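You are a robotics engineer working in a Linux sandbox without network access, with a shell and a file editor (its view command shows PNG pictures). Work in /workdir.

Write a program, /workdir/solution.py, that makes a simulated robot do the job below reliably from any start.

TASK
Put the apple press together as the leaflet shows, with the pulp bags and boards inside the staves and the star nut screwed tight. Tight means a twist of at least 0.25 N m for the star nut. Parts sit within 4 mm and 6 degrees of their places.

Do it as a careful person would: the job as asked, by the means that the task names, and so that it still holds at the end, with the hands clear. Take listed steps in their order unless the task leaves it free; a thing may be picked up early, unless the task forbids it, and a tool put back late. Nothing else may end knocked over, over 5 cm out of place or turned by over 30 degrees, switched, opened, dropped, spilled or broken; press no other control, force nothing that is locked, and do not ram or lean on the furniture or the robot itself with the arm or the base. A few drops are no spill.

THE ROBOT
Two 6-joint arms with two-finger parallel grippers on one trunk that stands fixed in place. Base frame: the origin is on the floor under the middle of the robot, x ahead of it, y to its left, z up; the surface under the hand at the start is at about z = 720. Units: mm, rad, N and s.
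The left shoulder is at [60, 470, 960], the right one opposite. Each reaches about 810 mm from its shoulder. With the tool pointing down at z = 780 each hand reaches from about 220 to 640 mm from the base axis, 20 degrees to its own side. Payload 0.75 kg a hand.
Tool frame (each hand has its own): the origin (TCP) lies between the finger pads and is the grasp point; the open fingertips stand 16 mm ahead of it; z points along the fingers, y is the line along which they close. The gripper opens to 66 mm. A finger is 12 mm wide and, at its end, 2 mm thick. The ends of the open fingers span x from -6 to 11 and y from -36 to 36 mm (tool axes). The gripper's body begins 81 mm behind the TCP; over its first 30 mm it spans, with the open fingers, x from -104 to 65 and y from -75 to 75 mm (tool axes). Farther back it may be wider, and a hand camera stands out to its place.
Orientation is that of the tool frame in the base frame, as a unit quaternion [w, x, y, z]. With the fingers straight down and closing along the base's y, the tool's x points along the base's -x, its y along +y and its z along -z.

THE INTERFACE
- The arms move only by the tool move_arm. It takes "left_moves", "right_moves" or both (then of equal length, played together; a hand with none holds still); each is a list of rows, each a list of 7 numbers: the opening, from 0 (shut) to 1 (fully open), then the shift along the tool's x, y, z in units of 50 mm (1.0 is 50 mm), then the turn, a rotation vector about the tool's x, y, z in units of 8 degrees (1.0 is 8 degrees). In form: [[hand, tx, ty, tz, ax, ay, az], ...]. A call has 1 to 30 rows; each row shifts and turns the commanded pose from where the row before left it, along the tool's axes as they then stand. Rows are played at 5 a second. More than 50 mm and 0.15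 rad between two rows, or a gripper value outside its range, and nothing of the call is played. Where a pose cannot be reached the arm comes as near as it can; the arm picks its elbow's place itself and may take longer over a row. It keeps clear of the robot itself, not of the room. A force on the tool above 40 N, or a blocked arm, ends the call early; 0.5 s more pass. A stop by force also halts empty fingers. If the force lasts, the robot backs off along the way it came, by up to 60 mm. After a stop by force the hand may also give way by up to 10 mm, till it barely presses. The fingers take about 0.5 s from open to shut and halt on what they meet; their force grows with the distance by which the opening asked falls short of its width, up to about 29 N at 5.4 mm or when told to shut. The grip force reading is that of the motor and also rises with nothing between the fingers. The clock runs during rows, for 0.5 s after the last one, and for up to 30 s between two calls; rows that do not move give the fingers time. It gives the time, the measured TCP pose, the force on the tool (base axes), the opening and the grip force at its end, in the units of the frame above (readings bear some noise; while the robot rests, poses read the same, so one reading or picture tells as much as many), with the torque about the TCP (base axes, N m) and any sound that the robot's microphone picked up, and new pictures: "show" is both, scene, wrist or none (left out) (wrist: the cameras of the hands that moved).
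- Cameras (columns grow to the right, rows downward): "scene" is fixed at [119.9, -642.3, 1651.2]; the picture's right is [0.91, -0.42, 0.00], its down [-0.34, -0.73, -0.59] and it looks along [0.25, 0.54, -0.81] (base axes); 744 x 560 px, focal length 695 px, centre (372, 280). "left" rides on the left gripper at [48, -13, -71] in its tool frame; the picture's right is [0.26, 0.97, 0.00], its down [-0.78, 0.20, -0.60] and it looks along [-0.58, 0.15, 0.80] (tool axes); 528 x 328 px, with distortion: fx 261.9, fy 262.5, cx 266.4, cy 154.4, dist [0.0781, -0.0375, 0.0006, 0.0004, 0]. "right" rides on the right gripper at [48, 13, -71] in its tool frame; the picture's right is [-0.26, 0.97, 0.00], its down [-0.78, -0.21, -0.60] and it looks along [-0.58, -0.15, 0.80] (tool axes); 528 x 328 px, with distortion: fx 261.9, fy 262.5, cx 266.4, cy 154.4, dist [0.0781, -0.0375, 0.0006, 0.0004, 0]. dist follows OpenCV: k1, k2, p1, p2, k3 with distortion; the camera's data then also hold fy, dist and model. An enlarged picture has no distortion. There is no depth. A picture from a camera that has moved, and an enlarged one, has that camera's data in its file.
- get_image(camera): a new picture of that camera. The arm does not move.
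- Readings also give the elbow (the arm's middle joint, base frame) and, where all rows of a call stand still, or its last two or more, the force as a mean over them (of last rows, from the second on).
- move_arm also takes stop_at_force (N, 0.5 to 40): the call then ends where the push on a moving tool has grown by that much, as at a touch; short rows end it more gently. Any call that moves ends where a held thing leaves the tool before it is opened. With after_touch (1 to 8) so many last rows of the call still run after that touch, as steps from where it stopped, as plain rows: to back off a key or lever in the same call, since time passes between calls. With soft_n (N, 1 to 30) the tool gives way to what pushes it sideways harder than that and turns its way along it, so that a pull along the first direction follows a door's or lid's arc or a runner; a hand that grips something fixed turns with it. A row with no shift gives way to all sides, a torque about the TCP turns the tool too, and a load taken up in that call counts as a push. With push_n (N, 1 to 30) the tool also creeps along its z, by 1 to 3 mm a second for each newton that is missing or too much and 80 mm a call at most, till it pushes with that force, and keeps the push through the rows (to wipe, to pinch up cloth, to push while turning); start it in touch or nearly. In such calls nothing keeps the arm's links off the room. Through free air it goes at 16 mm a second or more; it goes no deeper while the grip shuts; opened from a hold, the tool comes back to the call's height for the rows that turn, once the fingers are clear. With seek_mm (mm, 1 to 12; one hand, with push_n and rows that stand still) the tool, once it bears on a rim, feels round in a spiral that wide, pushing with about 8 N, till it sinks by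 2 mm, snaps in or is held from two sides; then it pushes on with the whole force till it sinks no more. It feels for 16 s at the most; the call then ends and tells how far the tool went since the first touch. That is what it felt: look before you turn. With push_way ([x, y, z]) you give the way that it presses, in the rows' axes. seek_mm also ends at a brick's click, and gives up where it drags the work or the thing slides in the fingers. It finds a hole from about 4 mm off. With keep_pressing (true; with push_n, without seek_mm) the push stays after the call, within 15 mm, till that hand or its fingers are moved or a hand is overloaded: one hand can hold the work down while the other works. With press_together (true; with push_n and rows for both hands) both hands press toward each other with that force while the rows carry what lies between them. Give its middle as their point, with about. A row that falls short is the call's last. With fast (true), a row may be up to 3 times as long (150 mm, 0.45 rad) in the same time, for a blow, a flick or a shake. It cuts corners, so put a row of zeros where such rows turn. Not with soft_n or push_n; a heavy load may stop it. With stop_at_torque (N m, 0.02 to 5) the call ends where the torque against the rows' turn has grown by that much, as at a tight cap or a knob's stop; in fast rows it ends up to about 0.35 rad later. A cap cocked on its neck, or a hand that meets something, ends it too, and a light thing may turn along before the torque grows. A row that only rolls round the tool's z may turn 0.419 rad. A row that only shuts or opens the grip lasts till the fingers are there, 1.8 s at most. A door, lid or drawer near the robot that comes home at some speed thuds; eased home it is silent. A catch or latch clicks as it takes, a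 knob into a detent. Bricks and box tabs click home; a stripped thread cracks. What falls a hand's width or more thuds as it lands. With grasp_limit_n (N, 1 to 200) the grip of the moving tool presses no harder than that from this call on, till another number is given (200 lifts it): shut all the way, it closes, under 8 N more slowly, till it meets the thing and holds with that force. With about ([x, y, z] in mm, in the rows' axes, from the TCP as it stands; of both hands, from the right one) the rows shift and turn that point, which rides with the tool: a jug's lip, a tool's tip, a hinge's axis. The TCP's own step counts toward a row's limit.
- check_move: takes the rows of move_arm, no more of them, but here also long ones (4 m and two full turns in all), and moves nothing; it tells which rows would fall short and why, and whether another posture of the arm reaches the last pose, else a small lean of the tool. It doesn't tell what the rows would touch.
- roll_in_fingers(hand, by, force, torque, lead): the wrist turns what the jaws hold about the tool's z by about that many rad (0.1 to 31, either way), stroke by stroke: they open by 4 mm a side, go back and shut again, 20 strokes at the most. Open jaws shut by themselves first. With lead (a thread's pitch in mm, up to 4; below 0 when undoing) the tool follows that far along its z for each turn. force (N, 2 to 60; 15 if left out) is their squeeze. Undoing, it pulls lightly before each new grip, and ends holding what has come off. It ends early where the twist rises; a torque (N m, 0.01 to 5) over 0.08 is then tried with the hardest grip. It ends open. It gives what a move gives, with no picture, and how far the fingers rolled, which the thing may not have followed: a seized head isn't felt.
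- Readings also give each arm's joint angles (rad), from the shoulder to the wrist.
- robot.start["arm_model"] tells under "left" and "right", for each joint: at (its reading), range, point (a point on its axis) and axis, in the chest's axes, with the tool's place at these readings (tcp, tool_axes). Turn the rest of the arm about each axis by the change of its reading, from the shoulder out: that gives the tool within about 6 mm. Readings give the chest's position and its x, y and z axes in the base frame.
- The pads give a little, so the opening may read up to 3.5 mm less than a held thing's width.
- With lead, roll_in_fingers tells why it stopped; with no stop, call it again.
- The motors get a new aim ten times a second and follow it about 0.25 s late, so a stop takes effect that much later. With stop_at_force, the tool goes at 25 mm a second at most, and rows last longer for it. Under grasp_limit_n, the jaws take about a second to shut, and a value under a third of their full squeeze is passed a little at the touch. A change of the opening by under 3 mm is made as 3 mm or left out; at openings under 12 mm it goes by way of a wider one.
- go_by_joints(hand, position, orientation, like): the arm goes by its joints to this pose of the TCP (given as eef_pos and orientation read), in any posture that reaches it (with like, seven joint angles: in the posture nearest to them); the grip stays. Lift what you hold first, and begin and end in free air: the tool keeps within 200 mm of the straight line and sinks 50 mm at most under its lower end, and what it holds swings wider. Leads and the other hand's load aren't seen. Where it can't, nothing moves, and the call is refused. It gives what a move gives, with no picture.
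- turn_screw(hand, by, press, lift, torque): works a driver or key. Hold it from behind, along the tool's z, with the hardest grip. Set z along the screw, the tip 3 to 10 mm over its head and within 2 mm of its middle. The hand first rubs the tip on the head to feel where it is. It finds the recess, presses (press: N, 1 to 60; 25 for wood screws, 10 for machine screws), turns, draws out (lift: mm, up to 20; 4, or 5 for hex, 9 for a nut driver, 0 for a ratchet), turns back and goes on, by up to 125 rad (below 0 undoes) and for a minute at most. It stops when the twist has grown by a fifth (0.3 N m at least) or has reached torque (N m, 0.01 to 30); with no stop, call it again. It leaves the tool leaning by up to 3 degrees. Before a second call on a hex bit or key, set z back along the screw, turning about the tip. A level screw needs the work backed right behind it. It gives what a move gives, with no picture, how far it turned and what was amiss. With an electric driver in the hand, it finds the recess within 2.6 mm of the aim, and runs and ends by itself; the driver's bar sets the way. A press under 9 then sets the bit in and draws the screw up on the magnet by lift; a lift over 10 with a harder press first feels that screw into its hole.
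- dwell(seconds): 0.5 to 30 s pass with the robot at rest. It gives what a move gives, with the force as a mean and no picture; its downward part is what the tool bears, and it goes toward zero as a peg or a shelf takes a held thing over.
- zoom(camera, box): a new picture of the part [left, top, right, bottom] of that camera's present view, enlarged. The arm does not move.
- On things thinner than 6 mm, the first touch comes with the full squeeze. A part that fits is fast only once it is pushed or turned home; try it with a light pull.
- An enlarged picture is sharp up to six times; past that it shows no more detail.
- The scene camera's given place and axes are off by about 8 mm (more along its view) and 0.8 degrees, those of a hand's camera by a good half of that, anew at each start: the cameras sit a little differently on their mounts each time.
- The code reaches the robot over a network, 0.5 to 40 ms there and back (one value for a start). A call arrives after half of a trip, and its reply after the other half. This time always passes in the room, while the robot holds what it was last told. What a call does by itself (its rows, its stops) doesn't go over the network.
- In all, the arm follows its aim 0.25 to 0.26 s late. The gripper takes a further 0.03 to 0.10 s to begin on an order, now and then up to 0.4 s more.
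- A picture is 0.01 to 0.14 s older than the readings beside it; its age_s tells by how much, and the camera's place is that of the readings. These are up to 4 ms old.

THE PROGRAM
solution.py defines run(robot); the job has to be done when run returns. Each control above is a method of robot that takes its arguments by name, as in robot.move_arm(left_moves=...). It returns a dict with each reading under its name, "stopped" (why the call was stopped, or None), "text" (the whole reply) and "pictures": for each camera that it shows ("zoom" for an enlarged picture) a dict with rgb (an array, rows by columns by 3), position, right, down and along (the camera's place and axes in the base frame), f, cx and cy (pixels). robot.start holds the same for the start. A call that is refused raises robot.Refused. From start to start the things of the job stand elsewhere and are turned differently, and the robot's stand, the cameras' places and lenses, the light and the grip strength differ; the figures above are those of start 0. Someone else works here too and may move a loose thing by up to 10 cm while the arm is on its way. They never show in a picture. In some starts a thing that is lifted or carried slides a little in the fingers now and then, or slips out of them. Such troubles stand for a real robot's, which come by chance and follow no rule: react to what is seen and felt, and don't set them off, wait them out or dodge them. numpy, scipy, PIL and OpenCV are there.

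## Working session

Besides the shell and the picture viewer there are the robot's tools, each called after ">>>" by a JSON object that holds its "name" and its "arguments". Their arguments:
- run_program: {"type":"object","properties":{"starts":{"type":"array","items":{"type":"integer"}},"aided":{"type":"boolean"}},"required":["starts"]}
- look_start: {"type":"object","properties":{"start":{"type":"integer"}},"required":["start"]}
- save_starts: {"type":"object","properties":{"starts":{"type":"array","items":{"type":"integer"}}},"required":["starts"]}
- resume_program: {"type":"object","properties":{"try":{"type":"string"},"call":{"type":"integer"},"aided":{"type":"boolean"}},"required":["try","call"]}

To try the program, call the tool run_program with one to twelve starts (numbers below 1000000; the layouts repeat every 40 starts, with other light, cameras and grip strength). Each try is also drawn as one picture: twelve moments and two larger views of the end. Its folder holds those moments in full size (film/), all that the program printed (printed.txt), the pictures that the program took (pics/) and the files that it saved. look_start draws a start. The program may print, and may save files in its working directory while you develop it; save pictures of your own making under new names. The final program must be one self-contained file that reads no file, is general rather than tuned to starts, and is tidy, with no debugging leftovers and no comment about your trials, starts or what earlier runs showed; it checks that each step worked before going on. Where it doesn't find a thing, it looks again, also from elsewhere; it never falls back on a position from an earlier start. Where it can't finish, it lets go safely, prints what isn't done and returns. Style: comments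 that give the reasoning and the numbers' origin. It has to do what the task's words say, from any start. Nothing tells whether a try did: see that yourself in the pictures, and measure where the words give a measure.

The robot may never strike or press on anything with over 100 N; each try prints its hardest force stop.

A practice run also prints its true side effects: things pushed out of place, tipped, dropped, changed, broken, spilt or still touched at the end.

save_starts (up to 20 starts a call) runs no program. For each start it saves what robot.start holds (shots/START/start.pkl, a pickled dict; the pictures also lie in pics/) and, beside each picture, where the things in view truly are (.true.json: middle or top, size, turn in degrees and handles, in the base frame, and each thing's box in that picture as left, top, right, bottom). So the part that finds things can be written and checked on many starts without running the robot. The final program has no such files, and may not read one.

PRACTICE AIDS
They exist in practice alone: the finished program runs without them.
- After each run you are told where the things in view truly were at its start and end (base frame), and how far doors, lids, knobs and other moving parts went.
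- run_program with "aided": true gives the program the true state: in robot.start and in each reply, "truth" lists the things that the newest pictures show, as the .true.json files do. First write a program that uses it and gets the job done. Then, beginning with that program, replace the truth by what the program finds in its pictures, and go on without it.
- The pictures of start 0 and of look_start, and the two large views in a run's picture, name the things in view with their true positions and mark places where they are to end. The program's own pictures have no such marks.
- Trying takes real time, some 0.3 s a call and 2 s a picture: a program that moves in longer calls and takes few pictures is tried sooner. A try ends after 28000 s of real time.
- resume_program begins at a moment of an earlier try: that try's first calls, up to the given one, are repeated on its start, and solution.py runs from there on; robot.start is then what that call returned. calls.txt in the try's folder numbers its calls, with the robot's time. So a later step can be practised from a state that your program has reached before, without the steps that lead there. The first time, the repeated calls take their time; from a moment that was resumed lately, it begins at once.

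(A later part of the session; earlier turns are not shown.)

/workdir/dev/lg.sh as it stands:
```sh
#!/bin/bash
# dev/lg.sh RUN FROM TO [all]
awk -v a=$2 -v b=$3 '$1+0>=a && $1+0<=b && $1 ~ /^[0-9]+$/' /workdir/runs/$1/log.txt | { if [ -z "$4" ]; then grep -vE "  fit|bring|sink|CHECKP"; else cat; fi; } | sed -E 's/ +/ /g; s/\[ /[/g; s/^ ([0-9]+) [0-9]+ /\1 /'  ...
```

View /tmp/v.png

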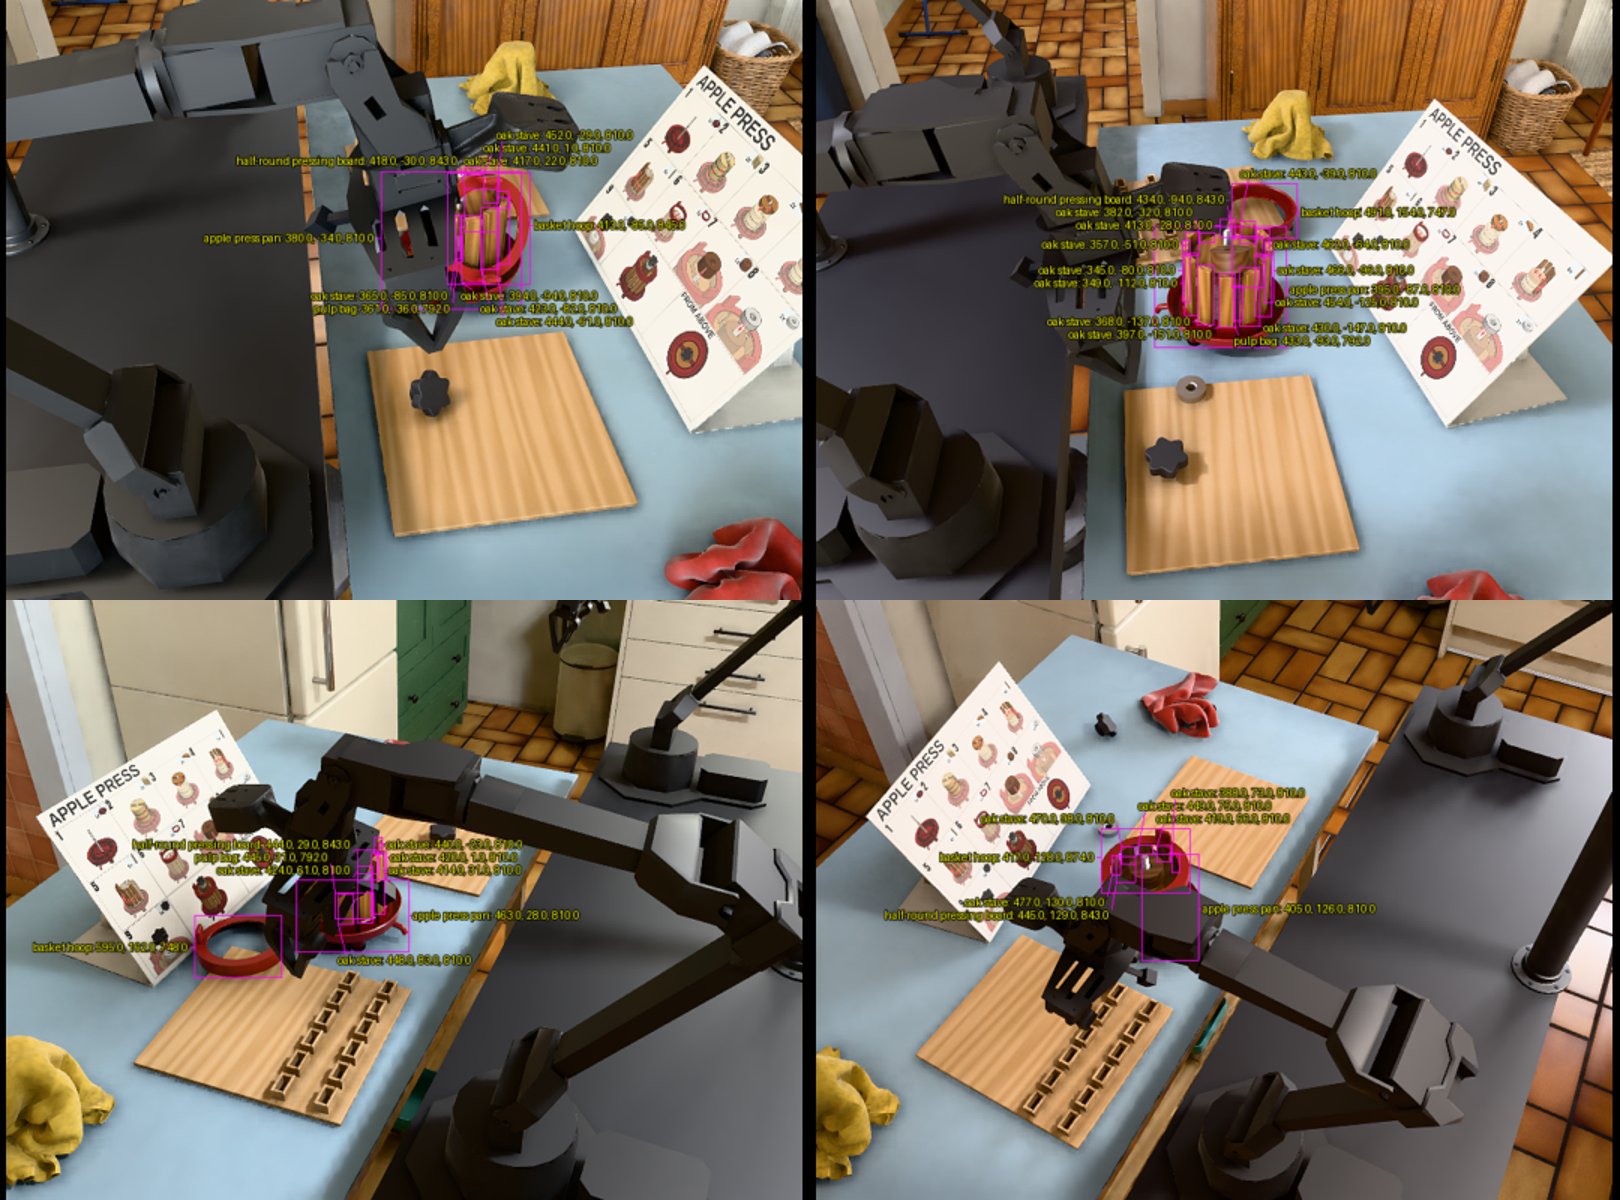

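```bash
cd /workdir; dev/lg.sh 073_start34 847 847 all | sort -k7 -n -r | head -4; dev/lg.sh 073_start26 138 138 all | sort -k7 -n -r | head -4;  dev/lg.sh 073_start3 800 800 all | sort -k7 -n -r | head -3; python - <<'EOF'
import glob
from PIL import Image
fs=sorted(glob.glob('/workdir/runs/073_start34/dbg/0847_*'))[-3:]+sorted(glob.glob('/workdir/runs/073_start26/dbg/0138_*'))[-3:]+sorted(glob.glob('/workdir/runs/073_start24/dbg/01[456]*bag*'))[-3:]
print(fs)
M=Image.new('RGB',(528*3,328*3))
for k,f in enumerate(fs): M.paste(Image.open(f).resize((528,328)),(k%3*528,k//3*328))
M.save('/tmp/v.png')
EOF
dev/lg.sh 073_start24 145 213 all | grep -v "fit.*rrr" | cut -c1-170
```

```text
847 fit 370 block rrr like 0.77 score 0.82 col 0.70 n 396 surp 1.3 moved [0.12 -0.09 -0.18] [0.02 -0.11 -0.17]
847 fit 363 block rrr like 0.76 score 0.82 col 0.70 n 396 surp 2.5 moved [3.89 -1.29 -4.01] [2.26 -9.37 3.85]
847 fit 357 block rrr like 0.75 score 0.82 col 0.70 n 397 surp 2.3 moved [-0.27 -1.29 -4.01] [2.17 7.05 -1.69]
847 fit 359 block rrr like 0.74 score 0.81 col 0.70 n 396 surp 2.8 moved [2.87 -4.24 -2.68] [-10.87 -6.27 0.93]
138 fit 95 bag rrr like 0.64 score 0.76 col 0.96 n 402 surp 2.9 moved [-3.57 3.15 4.3 ] [0.35 0.58 -5.68]
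138 fit 94 bag rrr like 0.63 score 0.77 col 0.97 n 402 surp 2.8 moved [4.33 0.15 4.47] [0.26 0.57 -5.66]
138 fit 87 bag rrr like 0.24 score 0.58 col 0.83 n 393 surp 2.3 moved [1.46 2.74 0.9 ] [-0.8 -0.21 -5.95]
138 fit 89 bag rrr like 0.21 score 0.51 col 0.83 n 360 surp 3.1 moved [-2.53 -7.43 4.24] [-1.84 2.82 5.23]
800 examine False hoop at [575.68 203.89 738. ] -> [601.59 158.15 751.41] up [0.01 -0.02 1. ]
800 fit 372 hoop lll like 0.56 score 0.73 col 0.89 n 862 surp 5.2 moved [-0.38 -1.95 -0.08] [0.89 0.83 0.33]
800 fit 371 hoop lll like 0.33 score 0.53 col 0.80 n 796 surp 3.0 moved [0.27 -0.73 -0.86] [1.37 -0.82 2.33]
['/workdir/runs/073_start34/dbg/0847_368_block_r.jpg', '/workdir/runs/073_start34/dbg/0847_369_block_r.jpg', '/workdir/runs/073_start34/dbg/0847_370_block_r.jpg', '/workdir/runs/073_start26/dbg/0138_096_bag_r.jpg', '/workdir/runs/073_start26/dbg/0138_097_bag_r.jpg', '/workdir/runs/073_start26/dbg/0138_098_bag_r.jpg', '/workdir/runs/073_start24/dbg/0168_118_bag_r.jpg', '/workdir/runs/073_start24/dbg/0168_119_bag_r.jpg', '/workdir/runs/073_start24/dbg/0168_120_bag_r.jpg']
145 identify 1.51 bag
145 examine True bag at [271.61 -144.48 742.25] -> [271.33 -145.62 741.74] up [0.3 -0.95 0. ]
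145 FOUND bag [271.33 -145.62 741.74] lean 89.83
145 CHECKPOINT found bag
145 plan bag6 right [250.78 -419.15 771.46] -> bag6 [426.08 -39.78 750.02] cost 8.00 tilt 16 w 39.28 way [-24.47 4.83 45.03]
151 fit 104 bag slr like 0.50 score 0.71 col 0.64 n 290 surp 2.1 moved [-0.47 -1.41 0.48] [-0.61 -0.25 -0.25]
151 fit 105 bag slr like 0.50 score 0.72 col 0.64 n 291 surp 2.0 moved [-1.08 -1.62 0.32] [-0.18 -0.2 -0.16]
155 bring (tool axes) [13.09 -2.77 -16.61] -> [9.84 2.28 -26.72] 3
159 bring (tool axes) [9.84 2.28 -52.72] -> [4.5 0.7 -56.69] 3
160 let go of nothing, width 0.00
162 LOST bag [250.22 -420.03 771.62] 
168 identify 1.32 bag
168 examine True bag at [250.22 -420.03 771.62] -> [249.53 -421.37 772.2 ] up [0. 0.01 1. ]
168 FOUND bag [249.53 -421.37 772.2 ] lean 0.64
168 CHECKPOINT found bag
168 plan bag6 right [249.53 -421.37 772.2 ] -> bag6 [426.38 -38.82 750.02] cost 8.29 tilt 16 w 39.28 way [-24.48 4.81 45.03]
172 fit 121 pan r like 0.67 score 0.83 col 0.78 n 761 surp 1.6 moved [0. 0.24 -0.01] [-0. -0.01 0.01]
173 fit 122 bag lr like 0.49 score 0.73 col 0.73 n 312 surp 2.5 moved [0.64 -1.11 0.17] [0.03 -0.39 -0.62]
173 fit 123 bag lr like 0.49 score 0.73 col 0.73 n 312 surp 2.4 moved [0.92 -1.67 0.18] [-0.04 -0.39 -0.61]
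177 bring (tool axes) [-13.65 45.68 -76.91] -> [-16.16 35.66 -81.04] 3
181 bring (tool axes) [-16.1 35.74 -107.23] -> [-12.25 26.56 -115.1 ] 3
182 let go of nothing, width 0.00
184 LOST bag [250.11 -422.3 772.25] 
190 identify 1.21 bag
190 examine True bag at [250.11 -422.3 772.25] -> [247.46 -422.35 770.84] up [0.03 0. 1. ]
190 FOUND bag [247.46 -422.35 770.84] lean 1.94
190 CHECKPOINT found bag
190 plan bag6 right [247.46 -422.35 770.84] -> station [452.87 -532.82 720. ] cost 5.54 tilt 40 w 41.00 way [0. 0. 36.]
196 fit 139 bag slr like 0.49 score 0.73 col 0.69 n 384 surp 3.5 moved [0.95 0.85 1.93] [-0.77 0.89 0.07]
196 fit 140 bag slr like 0.50 score 0.74 col 0.69 n 384 surp 3.0 moved [1.59 1.32 2. ] [-0.87 0.92 0.08]
198 STOP move_arm stopped in row 7 (right hand): the force on the tool passed its limit at 40 N (the readings are from after the stop); the commanded pose is now the meas
199 let go of nothing, width 55.80
201 plan bag6 right [249.04 -420.96 772.79] -> station [402.99 -547.49 720. ] cost 5.27 tilt 8 w 41.00 way [0. 0. 36.]
207 fit 141 bag slr like 0.02 score 0.24 col 0.56 n 353 surp 2.0 moved [-0.76 1.06 0.01] [-0.08 0.23 0.27]
207 fit 142 bag slr like 0.05 score 0.36 col 0.63 n 348 surp 4.6 moved [-8.24 24.88 -0.45] [0.27 -0.8 11.38]
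207 LOST bag [249.04 -420.96 772.79] 
213 identify 1.35 bag
213 examine True bag at [249.04 -420.96 772.79] -> [227.36 -411.92 766.2 ] up [0.23 -0.45 0.86]
213 FOUND bag [227.36 -411.92 766.2 ] lean 30.65
213 CHECKPOINT found bag
213 plan bag6 right [227.36 -411.92 766.2 ] -> station [416.65 -578.48 720. ] cost 1.64 tilt 64 w 41.00 way [0. 0. 36.]
```

View /tmp/v.png

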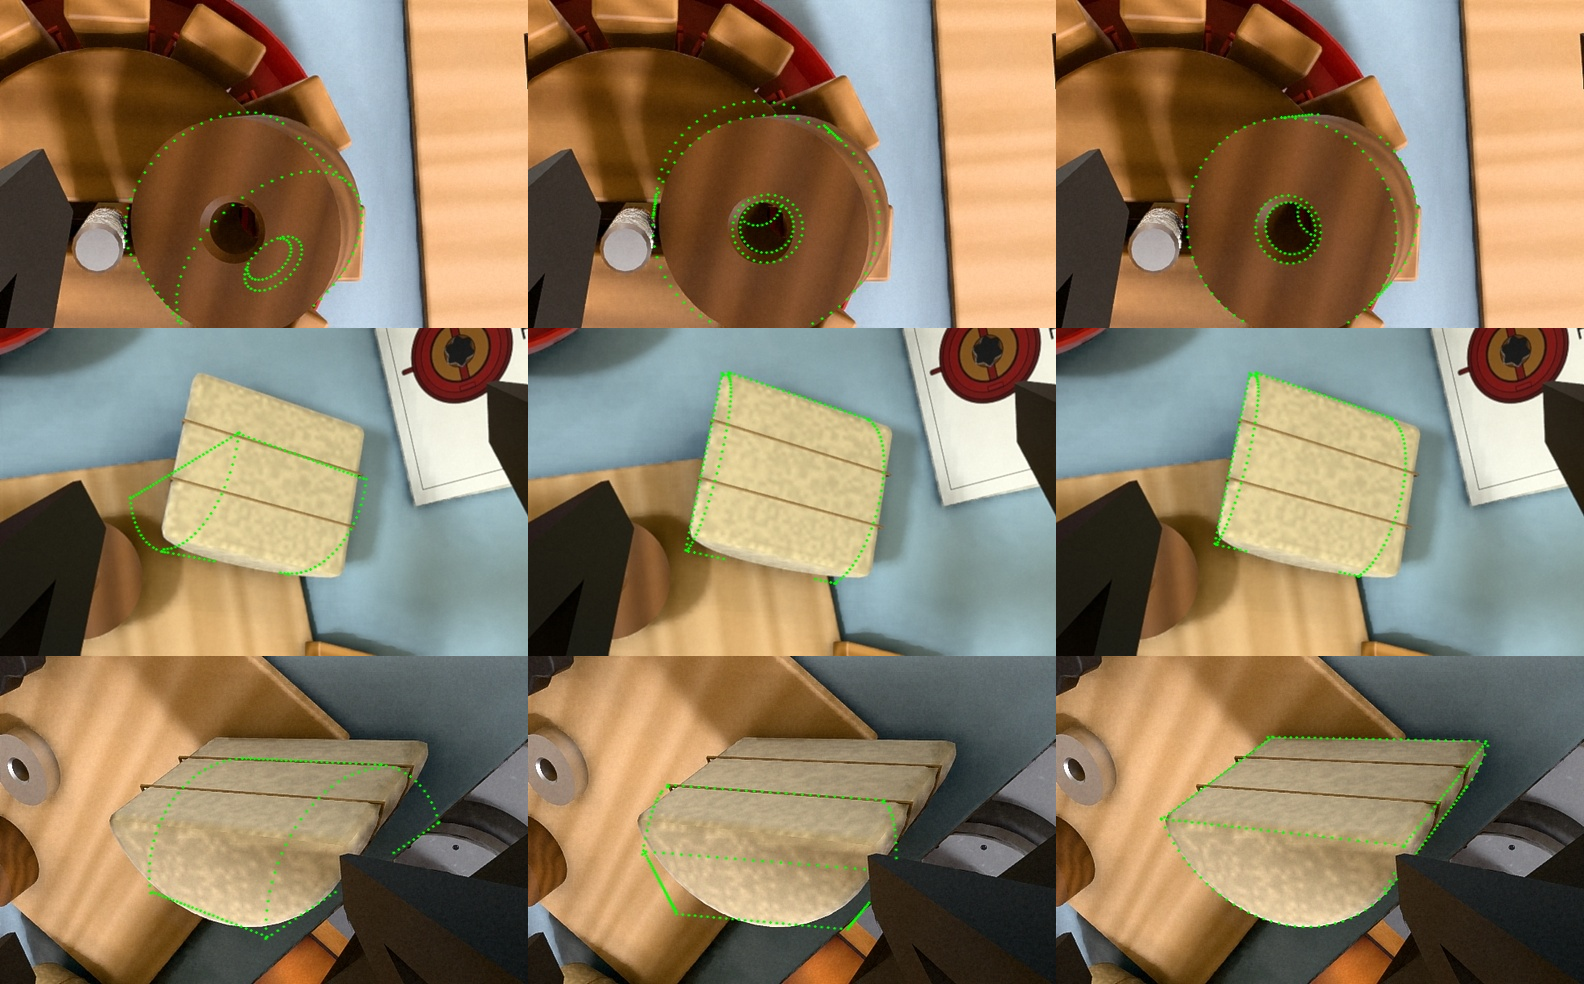

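```bash
cd /workdir; wc -l src/*.py; cat src/p72_survey.py
```

```text
   114 src/p10_geometry.py
   165 src/p15_bodies.py
    73 src/p20_kinematics.py
   127 src/p30_shapes.py
   132 src/p40_belief.py
   314 src/p45_pictures.py
   241 src/p50_arm.py
   177 src/p60_cell.py
   105 src/p65_search.py
   208 src/p70_grasps.py
   501 src/p72_survey.py
   204 src/p74_plans.py
   291 src/p75_hands.py
   256 src/p80_shoves.py
   286 src/p90_job.py
  3194 total


# ------------------------------------------------------------------ survey

WORK_AREA = np.array([170, 780, -680, 600])     # x from, to, y from, to: the table as far as an arm reaches
TILE = 10.0             # the table is mapped in squares of this size
TILES = np.array([[(x, y, TABLE) for y in np.arange(*WORK_AREA[2:], TILE)] for x in np.arange(*WORK_AREA[:2], TILE)])
# Round the rim and on the spindle's top; a camera that has these in view sees the whole pan.
PAN_POINTS = np.r_[ring(circle(92, 16), 46), [[0, 0, SPINDLE_TOP]]]
SPOUT_POINTS = np.array([[0, -99, 30], [0, -104, 28], [0, -109, 24]])
PAN_DOUBT = spread((25, 25, 0.3), (0.03, 0.03, 5))      # it stands flat on the table
LIKE_ENOUGH = 0.33      # close up, parts come to a likeness of 0.45 to 0.8, and grain and shadows to under 0.25
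SURE = 1.06             # in two views at once, likeness and share of edges add up to over 1.1 for parts, else under 1
UNSURE = 0.8            # will do when nothing better turns up anywhere


def around(point, *reach):
    """The part of the work area within so many mm of a point: one number, or one for each of its four bounds."""
    bounds = point[[0, 0, 1, 1]] + np.multiply(reach, [-1, 1, -1, 1])
    return np.clip(bounds, WORK_AREA[[0, 0, 2, 2]], WORK_AREA[[1, 1, 3, 3]])


def samples(thing, T=None):
    """Some points all over a thing's surface, a little outside it; of the pan, those that parts do not cover."""
    if thing.kind is PAN:
        return apply(thing.T, PAN_POINTS)
    mesh = thing.kind.mesh
    some = slice(None, None, len(mesh.points) // 40 + 1)
    return apply(thing.T if T is None else T, mesh.points[some] + 0.5 * mesh.outward[some])


def novelty(vectors, ways):
    """How far (0 to 2) the directions of these vectors are from all of those ways."""
    vectors = vectors / np.linalg.norm(vectors, axis=-1, keepdims=True)
    return np.min([np.linalg.norm(vectors - way, axis=-1) for way in ways], 0)


class Survey(Cell):
    """Finding the pan, calibrating on it, and finding everything else."""

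    def __init__(self, robot):
        super().__init__(robot)
        self.pan = None
        self.sighted = {}                           # each camera's pose when it was last corrected by the pan
        self.bare = np.zeros(TILES.shape[:2])       # above 0 where the table was seen with nothing on it
        self.probe = Thing(self.belief, PAN, np.eye(4), spread(1, 1))      # stands in for candidates

    def nearest_arm(self, point):
        return min(self.arms, key=lambda arm: np.linalg.norm(point - shoulder(arm.sign)))

    def weigh(self, kind, T, doubt, pictures):
        """Fit a candidate: its likeness and its pose."""
        self.probe.kind = kind
        self.probe.put(T, doubt)
        fit = Fit(self.probe, pictures, self.bodies())
        return fit.likeness, fit.T

    # The pan is the landmark for everything else.

    def find_pan(self):
        for arm in sorted(self.arms, key=lambda a: abs(a.tool[1, 3])):
            self.go(arm, HOME)
        for x, y in ((430, -30), (430, -30), (400, -220), (400, 160), (560, -30)):
            arm = self.arms[y < 0] if abs(y) > 100 else self.arms[self.random.integers(2)]
            q = self.viewpoint(arm, np.array([[x, y, TABLE + 40]]), (380, 430), (62, 88))
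            if q is not None:
                self.go(arm, q)
                pictures = [self.picture(arm.camera)]
                weighed = [self.weigh(PAN, T, spread((6, 6, 0.3), (0.03, 0.03, 8)), pictures)
                           for T in search_level(PAN, pictures, WORK_AREA, TABLE, 5)]
                value, T = max(weighed, key=lambda w: w[0], default=(0, None))
                if value > LIKE_ENOUGH:
                    self.pan = self.add(PAN, shift(*T[:2, 3], TABLE) @ turn(Z, heading(T)), PAN_DOUBT)
                    return
        raise Stuck("the pan was not found")

    def calibrate(self):
        """Show the pan to each hand's camera from all sorts of postures."""
        views = []
        for arm in sorted(self.arms, key=lambda a: -effort(a.q, HOME)):
            been = [arm.q]

            def sameness(_, q):
                distance = np.min([np.linalg.norm((q - b) * [2, 2, 2, 1, 1.5, 0.7], axis=1) for b in been], 0)
                return -2.5 * np.minimum(distance, 1.8)

            for elevation in ((65, 88), (50, 70), (30, 50), (55, 80), (30, 50), (40, 60)):
                points = samples(self.pan)
                q = self.viewpoint(arm, points, (240, 380), elevation, sameness, 0.75)
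                if q is not None:
                    self.go(arm, q)
                    been.append(q)
                    views.append((self.picture(arm.camera, points, 35), [a.reading for a in self.arms]))
                    self.sight_pan(views[-1][0])
            self.go(arm, HOME)
        # The first fits began degrees off, where errors do not add up linearly.  So all are done again.
        now = [a.reading for a in self.arms]
        for owner in self.arms + [a.camera for a in self.arms]:
            self.belief.restart(owner.block, np.diag(owner.doubt ** 2))
        self.pan.put(self.pan.T, PAN_DOUBT)
        good = []
        for picture, readings in views + [(None, now)]:
            for arm, reading in zip(self.arms, readings):
                arm.arrive(reading)
            if picture and self.sight_pan(picture):
                good.append(picture.freeze())
        if any(sum(p.camera is a.camera for p in good) < 3 for a in self.arms):
            raise Stuck("the arms could not be calibrated on the pan")
        self.find_spout(good)
        self.sight_pan(self.picture(self.scene, samples(self.pan), 45))

    def sight_pan(self, picture):
        """Correct a camera and its arm by the pan.  Returns whether the picture shows enough of it."""
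        fit = self.fit(self.pan, [picture])
        good = fit.amount > 40 and fit.likeness > 0.3 and fit.surprise < 9
        if good:
            fit.accept()
            self.sighted[picture.camera] = picture.T
        return good

    def find_spout(self, pictures):
        """Turn the pan's frame by whole pockets till its -y is where something red sticks out from the rim."""
        ways = [self.pan.T @ turn(Z, rad(30 * k)) for k in range(12)]
        red = []
        for T in ways:
            points = apply(T, SPOUT_POINTS)
            red.append(np.mean([0] + [v for p in pictures
                                      for v in p.colour_of(points, "red")[self.outside_pan(p, points)]]))
        order = np.argsort(red)
        if red[order[-1]] < red[order[-2]] + 0.15:
            raise Stuck("the pan's spout was not made out")
        self.pan.relabel(turn(Z, rad(30 * order[-1])))

    def outside_pan(self, picture, points):
        """Which points a picture shows against something else than the pan."""
        eye = picture.T[:3, 3]
        beyond = points + (points - eye) * ((points[:, 2] - TABLE - 10) / (eye[2] - points[:, 2]))[:, None]
        return unhidden(picture, beyond, self.bodies())

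    # The loose things.

    def cover(self, region, times):
        """Wide pictures, frozen, that show each place in a region so many times."""
        places = lattice(45.0, *region, TABLE + 25)
        places[np.linalg.norm((places - self.pan.middle)[:, :2], axis=1) < 95, 2] = TABLE + SPINDLE_TOP
        lacking, pictures, eyes = np.full(len(places), float(times)), [], [np.zeros(3)]
        near = np.linalg.norm(places[:, None] - places, axis=2) < 130

        def sameness(T, _):
            return -np.minimum(np.min([np.linalg.norm(T[:, :3, 3] - e, axis=1) for e in eyes], 0), 150) / 100

        for arm in sorted(self.arms, key=lambda a: -effort(a.q, HOME)):
            mine = np.array([self.nearest_arm(p) is arm for p in places])
            for _ in range(3 * times):
                worst = np.argmax(near @ (lacking * mine))
                if near[worst] @ (lacking * mine) < 5:
                    break
                some = near[worst] & (lacking > 0)
                q = self.viewpoint(arm, places[some], (300, 420), (48, 85), sameness, 0.7)
                if q is None:
                    lacking[some] *= 0.4
                    continue
                self.look_from(arm, q)
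                pictures.append(self.picture(arm.camera))
                self.sight_pan(pictures[-1])
                eyes.append(pictures[-1].freeze().T[:3, 3])
                seen = unhidden(pictures[-1], places, self.bodies()) & (np.linalg.norm(places - eyes[-1], axis=1) < 540)
                lacking = np.maximum(lacking - seen, 0)
        return pictures

    def candidates(self, kind, pictures, region, count, level=(TABLE + BOARD_TOP) / 2, rest=0):
        """Places in frozen pictures where a thing may be in one of its rests, as (likeness, pose), the surest first."""
        weighed = []
        doubt = spread((6, 6, 0.5), (0.1, 0.1, 2)) if kind is RACK else spread(4, 4)
        for T in search_level(kind, pictures, region, level, count, rest, self.bodies()):
            middle = apply(T, kind.mesh.middle)
            near = [p for p in pictures if unhidden(p, middle[None], self.bodies())[0]]
            near = sorted(near, key=lambda p: np.linalg.norm(p.T[:3, 3] - middle) / p.f)[:4]
            # The table's edge, with the floor behind it, looks much like a strip of oak.
            outside = -np.inf if kind is RACK else self.off_table(middle)
            if near and outside < 2 * TILE:
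                value, T = self.weigh(kind, T, doubt, near)
                weighed.append((value * (0.7 if len(near) == 1 else 1) * (0.5 if outside > -TILE else 1), T))
        return sorted(weighed, key=lambda w: -w[0])

    def blobs(self, kind, pictures, region, count):
        """Poses at the places, high or low, where frozen pictures agree on a thing's colour and nothing known has it."""
        places = lattice(10.0, *region, TABLE + 8, TABLE + SPINDLE_TOP + 25)
        places = places[self.off_table(places) < 40]
        alike = [(t.kind.mesh, t.T) for t in self.things if t.kind.colour == kind.colour]
        maps = [unexplained(p, kind.colour, alike) for p in pictures]
        votes = np.sqrt([sum(shares(p, m, places, size * kind.mesh.radius) for size in (0.6, 1.8)) / 2
                         for p, m in zip(pictures, maps)])
        worth = (votes > 0.35).sum(0) > 1
        places, votes = places[worth], votes[:, worth]
        shown = np.array([unhidden(p, places, self.bodies()) for p in pictures])
        merit, found = (votes * shown).sum(0) / (shown.sum(0) + 0.8), []
        while len(found) < count and merit.max(initial=0) > 0.25:
            found.append(places[merit.argmax()])
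            merit[np.linalg.norm(places - found[-1], axis=1) < kind.mesh.radius + 15] = 0
        return [pose(place - kind.mesh.middle) for place in found]

    def vacant(self, kind, T, but=None):
        """Whether a thing could be at T without lying in another.  The pan and the hoop are hollow."""
        there = Placed([(s, T) for s in kind.solids])
        return all(there.gap(Placed(t.solids()), 0) > (-24 if t.kind in (PAN, HOOP) else -5)
                   for t in self.things if t is not but and t.kind not in (MAT, TRAY))

    def close_up(self, thing, ways):
        """Bring a camera close to a thing, from another direction than these if it can be.  Returns it, or None."""
        arm = self.nearest_arm(thing.middle)
        for share, far in ((0.9, 320), (0.6, 450), (0.3, 450)):
            q = self.viewpoint(arm, samples(thing), (190, far), (35, 85),
                               lambda T, _: -4 * np.minimum(novelty(T[:, :3, 3] - thing.middle, ways), 0.6), share,
                               but=[thing])
            if q is not None:
                self.look_from(arm, q)
                return arm.camera
        return None

    def confirm(self, things):
        """Look closely at each thing from two directions.  Those that prove not to be there are returned."""
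        ways = {t: [-Z] for t in things}        # from which it has been looked at
        good = {t: [] for t in things}          # the pictures that show it
        false = []

        def note(thing, way, picture):
            ways[thing].append(way)
            good[thing] += [picture.freeze()] if picture else []
            if len(good[thing]) == 2 or len(ways[thing]) - len(good[thing]) > 2:
                pictures = good.pop(thing)
                if len(pictures) < 2 or self.ground(thing, pictures) < SURE:
                    false.append(thing)

        while good:
            target = min(good, key=lambda t: min(np.linalg.norm(t.middle - a.tool[:3, 3]) for a in self.arms))
            camera = self.close_up(target, ways[target])
            if not camera:
                note(target, Z, None)
                continue
            for thing in list(good):
                bodies, way = self.bodies(but=[thing]) + self.robot_solids(), camera.T[:3, 3] - thing.middle
                if thing is target or (novelty(way, ways[thing]) > 0.4 and np.linalg.norm(way) < 400 and
                                       self.in_sight(camera.T, camera, samples(thing), bodies) > 0.9):
                    picture = self.picture(camera, samples(thing), 22)
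                    fit = self.fit(thing, [picture])
                    if thing.kind is HOOP and fit.likeness > LIKE_ENOUGH:
                        self.find_lugs(thing, fit)
                        fit = self.fit(thing, [picture])
                    note(thing, unit(way), picture if fit.likeness > LIKE_ENOUGH else None)
        return false

    def examine(self, thing, T, least=SURE):
        """Look from three directions for a thing that lies anyhow near the pose T.  Returns whether it is there."""
        kind, ways, pictures = thing.kind, [-Z], []
        thing.put(T, spread(4, 4))
        self.things.append(thing)
        ball = thing.middle + kind.mesh.radius * np.r_[np.eye(3), -np.eye(3)]
        while len(pictures) < 3 and (camera := self.close_up(thing, ways)):
            pictures.append(self.picture(camera, ball, 16).freeze())
            ways.append(unit(camera.T[:3, 3] - thing.middle))
            if shares(pictures[0], pictures[0].colour_map(kind.colour), thing.middle[None], 2 * kind.mesh.radius) < 0.05:
                break
        if len(pictures) < 2 or self.identify(thing, pictures) < least:
            self.things.remove(thing)
        return thing in self.things

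    def identify(self, thing, pictures):
        """Fit a thing to close pictures, trying it in every attitude near where it is.  Returns the fit's merit."""
        kind, weighed = thing.kind, []
        everything = self.obstacles(None, but=[thing])
        floor = Placed([(TABLE_TOP, np.eye(4))] + [t.solids()[0] for t in self.things if t.kind in (MAT, TRAY)])
        poses = search(kind, [p.reduced(thing.middle) for p in pictures], thing.middle + lattice(5.0, *(-25, 26) * 3),
                       GRASPS[kind].attitudes, 5.0, self.bodies(but=[thing]))
        for T in sift(kind, [thing.T] + poses, 14, 25):
            thing.put(T, spread(3, 6))
            fit = self.fit(thing, pictures)
            # Upside down, the nut shows much the same outline, but it would then hover or be sunk in the table.
            solids = Placed(thing.solids(fit.T))
            absurd = max((solids.gap(everything, 30) - 4) / 25, (-solids.gap(floor, 0) - 4) / 10,
                         not self.vacant(kind, fit.T, thing))
            weighed.append((fit.likeness + fit.score - absurd, fit.T))
        merit, T = max(weighed, key=lambda w: w[0])
        thing.put(T, spread(2, 2))
        if kind is HOOP:
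            self.find_lugs(thing, self.fit(thing, pictures))
        self.ground(thing, pictures)
        return merit

    def ground(self, thing, pictures):
        """Fit a thing to these pictures: flat on what is under it, unless some other pose fits clearly better.

        Left free, an outline can slip onto a shadow or an inner edge, which makes it some millimetres too low.
        Returns the fit's likeness plus the share of its edges that were found.
        """
        free = self.fit(thing, pictures)
        merit = free.likeness + free.score
        thing.put(free.T, spread(1.5, 1.5))
        T, (x, y, z) = thing.T, thing.middle
        rest = max((rest @ S for rest, _ in thing.kind.rests for S in GRASPS[thing.kind].symmetries),
                   key=lambda rest: T[2, :3] @ rest[2, :3])
        level = BOARD_TOP if self.on_board(thing.middle[None]) else TABLE
        height = level + apply(rest, thing.kind.mesh.middle)[2]
        R = rot(np.cross(T[:3, :3] @ rest[2, :3], Z)) @ T[:3, :3]
        flat = pose((x, y, height), R) @ shift(*-thing.kind.mesh.middle)
        corners = apply(flat, thing.kind.mesh.corners)
        # What sticks into a board when laid flat on the table is in truth propped on that board's edge.
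        propped = level == TABLE and self.on_board(corners[corners[:, 2] < BOARD_TOP - 2], 3).any()
        if T[2, :3] @ rest[2, :3] > math.cos(rad(15)) and abs(z - height) < 14 and not propped:
            thing.put(flat, spread((4, 4, 0.3), (0.3, 0.3, 3)))
            fit = self.fit(thing, pictures)
            if fit.likeness > free.likeness - 0.08:
                thing.put(fit.T, spread((1.2, 1.2, 0.4), (0.4, 0.4, 1)))
                return max(merit, fit.likeness + fit.score)
            thing.put(T, spread(1.5, 1.5))
        return merit

    def on_board(self, points, inset=0):
        """Which of these points lie over one of the work boards, by at least so many mm."""
        over = np.zeros(len(points), bool)
        for board in self.all_of(MAT) + self.all_of(TRAY):
            corners, at = board.kind.solids[0].corners[:, :2], apply(inv(board.T), points)[:, :2]
            over |= ((at > corners.min(0) + inset) & (at < corners.max(0) - inset)).all(1)
        return over

    def find_lugs(self, hoop, fit):
        """The band fits equally well at any turn and outweighs the lugs, so they are sought by themselves."""
        lugs, turns = Mesh(*LUGS), np.radians(np.arange(-90, 90, 2.0))
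        support = np.zeros(len(turns))
        for picture, d in zip(fit.pictures, fit.delta.reshape(-1, 7)):
            for k, angle in enumerate(turns):
                o = Outline(picture, lugs, moved(fit.start, d) @ turn(Z, angle), picture.robot_solids)
                edges = picture.edges_at(o.uv, direction_bins(o.normals), 2)
                red = picture.colour_at(o.within, "red")
                support[k] += o.weights @ (edges + 0.3 * red) / (o.weights.sum() + 10)
        best = turns[np.argmax(support + 0.02 * (turns == 0))]
        if abs(best) > rad(3):
            hoop.relabel(turn(Z, best))
            hoop.loosen(spread(0, (0, 0, 2)))

    def hunt(self, things, pictures):
        """Find these things upright in frozen pictures, and make sure of each.  Returns those that were not found."""
        counts = Counter(t.kind for t in things)
        places = {kind: [T for value, T in self.candidates(kind, pictures, WORK_AREA, 2 + 3 * n) if value > 0.15]
                  for kind, n in counts.items()}
        missing = list(things)
        for _ in range(6):
            tried = []
            for thing in missing:
                places[thing.kind] = [T for T in places[thing.kind] if self.vacant(thing.kind, T)]
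                if places[thing.kind]:
                    thing.put(places[thing.kind].pop(0), spread(4, 4))
                    self.things.append(thing)
                    tried.append(thing)
            if not tried:
                break
            false = self.confirm(tried)
            self.things = [t for t in self.things if t not in false]
            missing = [t for t in missing if t not in self.things]
        return missing

    def track_down(self, thing, pictures, region, least=SURE):
        """Find a thing in frozen pictures, however it lies, and make sure of it.  Returns whether it was found."""
        kind, tried = thing.kind, []
        resting = sorted((c for rest in range(len(kind.rests)) for c in self.candidates(kind, pictures, region, 4, rest=rest)
                          if self.vacant(kind, c[1])), key=lambda c: -c[0])
        likely, doubtful = ([T for value, T in resting if low < value <= high] for low, high in ((0.35, 1), (0.15, 0.35)))
        for T in likely[:2] + self.blobs(kind, pictures, region, 3) + likely[2:] + doubtful:
            middle = apply(T, kind.mesh.middle)
            if len(tried) < 7 and all(math.dist(middle, other) > 20 for other in tried):
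                tried.append(middle)
                if self.examine(thing, T, least):
                    return True
        return False

    def find_leaflet(self):
        """It stands behind the pan, higher than anything else."""
        x, y = self.pan.T[:2, 3]
        pictures, weighed = [], [(0, None)]
        for arm in self.arms * 3:
            q = self.viewpoint(arm, np.array([[x + 250, y, TABLE + 110]]), (430, 600), (25, 55),
                               lambda T, _: -3 * T[:, 0, 2])
            if q is not None:
                self.go(arm, q)
                pictures.append(self.picture(arm.camera).freeze())
                self.go(arm, HOME)
            if len(pictures) > 1:
                for T in search_level(LEAFLET, pictures, (x + 150, x + 480, y - 300, y + 300), TABLE, 4):
                    for _ in range(3):      # it is so large that the search tells its place to some centimetres only
                        value, T = self.weigh(LEAFLET, T, spread((15, 15, 0.5), (0.1, 0.1, 3)), pictures)
                    weighed.append((value, T))
            value, T = max(weighed, key=lambda w: w[0])
            if value > 0.55 - 0.05 * len(pictures):
                self.add(LEAFLET, T, spread(2, 1))
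                self.unexplored = UNEXPLORED[:1]
                return
        raise Stuck("the leaflet was not found")

    def best_views(self, pictures, kind, T):
        return sorted(pictures, key=lambda p: -unhidden(p, apply(T, kind.mesh.points[::7])).sum())[:4]

    def find_rack(self, pictures):
        """The staves and the work board that they stand on."""
        def wooden(T):
            points = apply(T, ring(rectangle(100, 200) + [170, 0], 0))
            return np.mean([0] + [v for p in pictures for v in p.colour_of(points, "beech")[unhidden(p, points)]])

        value, T = max(self.candidates(RACK, pictures, WORK_AREA, 4, BOARD_TOP), key=lambda c: c[0], default=(0, None))
        if value > 0.25:
            # Shifted by one socket it would fit nearly as well, so those places are weighed too.
            near = self.best_views(pictures, RACK, T)
            T = max((self.weigh(RACK, T @ shift(x, y), spread((2, 2, 0.5), (0.1, 0.1, 1)), near)
                     for x, y in ((0, 0), (0, 44), (0, -44), (62, 0), (-62, 0))), key=lambda w: w[0])[1]
            # Its board goes on for 250 mm on one side of the staves.
            T = max((T, T @ turn(Z, math.pi)), key=wooden)
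            self.add(TRAY, T, spread(1, 0.5))
            for socket in SOCKETS:
                self.add(STAVE, T @ socket, spread((1.5, 1.5, 1), (1, 1, 2)))

    def square_patch(self):
        """How well (2 at best) and where the table's map shows a gap like the other work board, beyond the pan."""
        y, rack = self.pan.T[1, 3], self.all_of(TRAY)[0].T[1, 3]
        grid, found = np.moveaxis(np.mgrid[-24:25, -24:25] * TILE, 0, -1), []
        for angle in np.radians(np.arange(-44, 46, 2.0)):
            outside = np.abs(grid @ rot(Z * angle)[:2, :2]).max(2) - 135
            within, around = outside < -3, (outside > 3) & (outside < 35)
            pattern = around / around.sum() - within / within.sum()
            match = cv2.filter2D(np.sign(self.bare), -1, pattern, borderType=cv2.BORDER_CONSTANT)
            match *= (TILES[..., 1] - y) * (y - rack) > 0
            found.append((match.max(), pose(TILES.reshape(-1, 3)[match.argmax()]) @ turn(Z, angle)))
        return max(found, key=lambda f: f[0])

    def find_mat(self, pictures):
        """Its edges are easily mixed up with its grain, so they only refine what the map shows."""
        value, T = self.square_patch()
        if value > 1.1:
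            near = self.best_views(pictures, MAT, T)
            self.add(MAT, self.weigh(MAT, T, spread((5, 5, 0.3), (0.1, 0.1, 1.5)), near)[1], spread(2, 1))

    def map_table(self, pictures):
        """Its edges differ from start to start, and there are cloths and other things on it."""
        places = TILES.reshape(-1, 3)
        for picture in pictures:
            votes = unhidden(picture, places, self.bodies()) * (picture.colour_of(places, "blue") - 0.5)
            self.bare += votes.reshape(self.bare.shape)

    def off_table(self, points):
        """How far (mm) points lie outside the table's outline.  The floor out there has the colour of oak."""
        known = [TILES[ndimage.binary_opening(self.bare > 0, iterations=2)]]
        known += [apply(b.T, b.kind.solids[0].corners) for b in self.all_of(MAT) + self.all_of(TRAY) + [self.pan]]
        sides = ConvexHull(np.concatenate(known)[:, :2]).equations
        return (points[..., :2] @ sides[:, :2].T + sides[:, 2]).max(-1)

    def map_under(self, parts):
        """What these hid of the table is bare as well."""
        table = self.off_table(TILES) < 0
        for part in parts:
            self.bare[table & (np.linalg.norm((TILES - part.middle)[..., :2], axis=2) < part.kind.mesh.radius + 20)] = 1

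    def uncluttered(self, points):
        """Which of these points lie over the bare table or a work board."""
        tiles = np.round((points - TILES[0, 0])[:, :2] / TILE).astype(int)
        bare = np.pad(self.bare, 1)[tuple(np.clip(tiles + 1, 0, np.array(self.bare.shape) + 1).T)] > 0
        return bare | self.on_board(points, -TILE)

    def level_under(self, kind, place, rest, overhang=0):
        """The height at which a thing would lie firmly there, on the bare table or a work board, or else None."""
        points = apply(rest, kind.mesh.points)
        shadow = np.mgrid[-1:1:7j, -1:1:7j].reshape(2, -1).T * (np.abs(points).max(0)[:2] + 6)
        shadow, feet = apply(place, ring(shadow, 0)), apply(place, points[points[:, 2] < 1])
        if not self.uncluttered(shadow + overhang * (place[:3, 3] - shadow)).all():
            return None
        if not self.on_board(shadow).any():
            return TABLE
        # It may stick out over a board's edge, as long as it is borne well past its middle in every direction.
        spans = (feet - feet.mean(0))[:, :2] @ circle(1, 12).T
        borne = spans[self.on_board(feet, 4)].max(0, initial=0) > 0.4 * spans.max(0)
        return BOARD_TOP if borne.all() else None

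    def survey(self):
        self.find_pan()
        self.calibrate()
        self.find_leaflet()
        missing = parts = [Thing(self.belief, kind, np.eye(4), spread(1, 1))
                           for kind in (HOOP, BAG, BAG, BLOCK, NUT, WASHER, BOARD, BOARD)]
        # The parts are laid out within an arm's length of the pan; failing that, the whole table is searched.
        for region, least in ((around(self.pan.middle, 220, 200, 480, 440), SURE), (WORK_AREA, SURE), (WORK_AREA, UNSURE)):
            pictures = self.cover(region, 3)
            if not self.all_of(TRAY):
                self.find_rack(pictures)
            self.map_table(pictures)
            if self.all_of(TRAY) and not self.all_of(MAT):
                self.find_mat(pictures)
            if self.all_of(MAT):
                missing = [t for t in self.hunt(missing, pictures) if not self.track_down(t, pictures, region, least)]
            if not missing:
                self.map_under(parts)
                self.unexplored = []
                return
        lost = [t.kind.name for t in missing] + [k.name for k in (TRAY, MAT) if not self.all_of(k)]
        raise Stuck("not found: " + ", ".join(lost))
```

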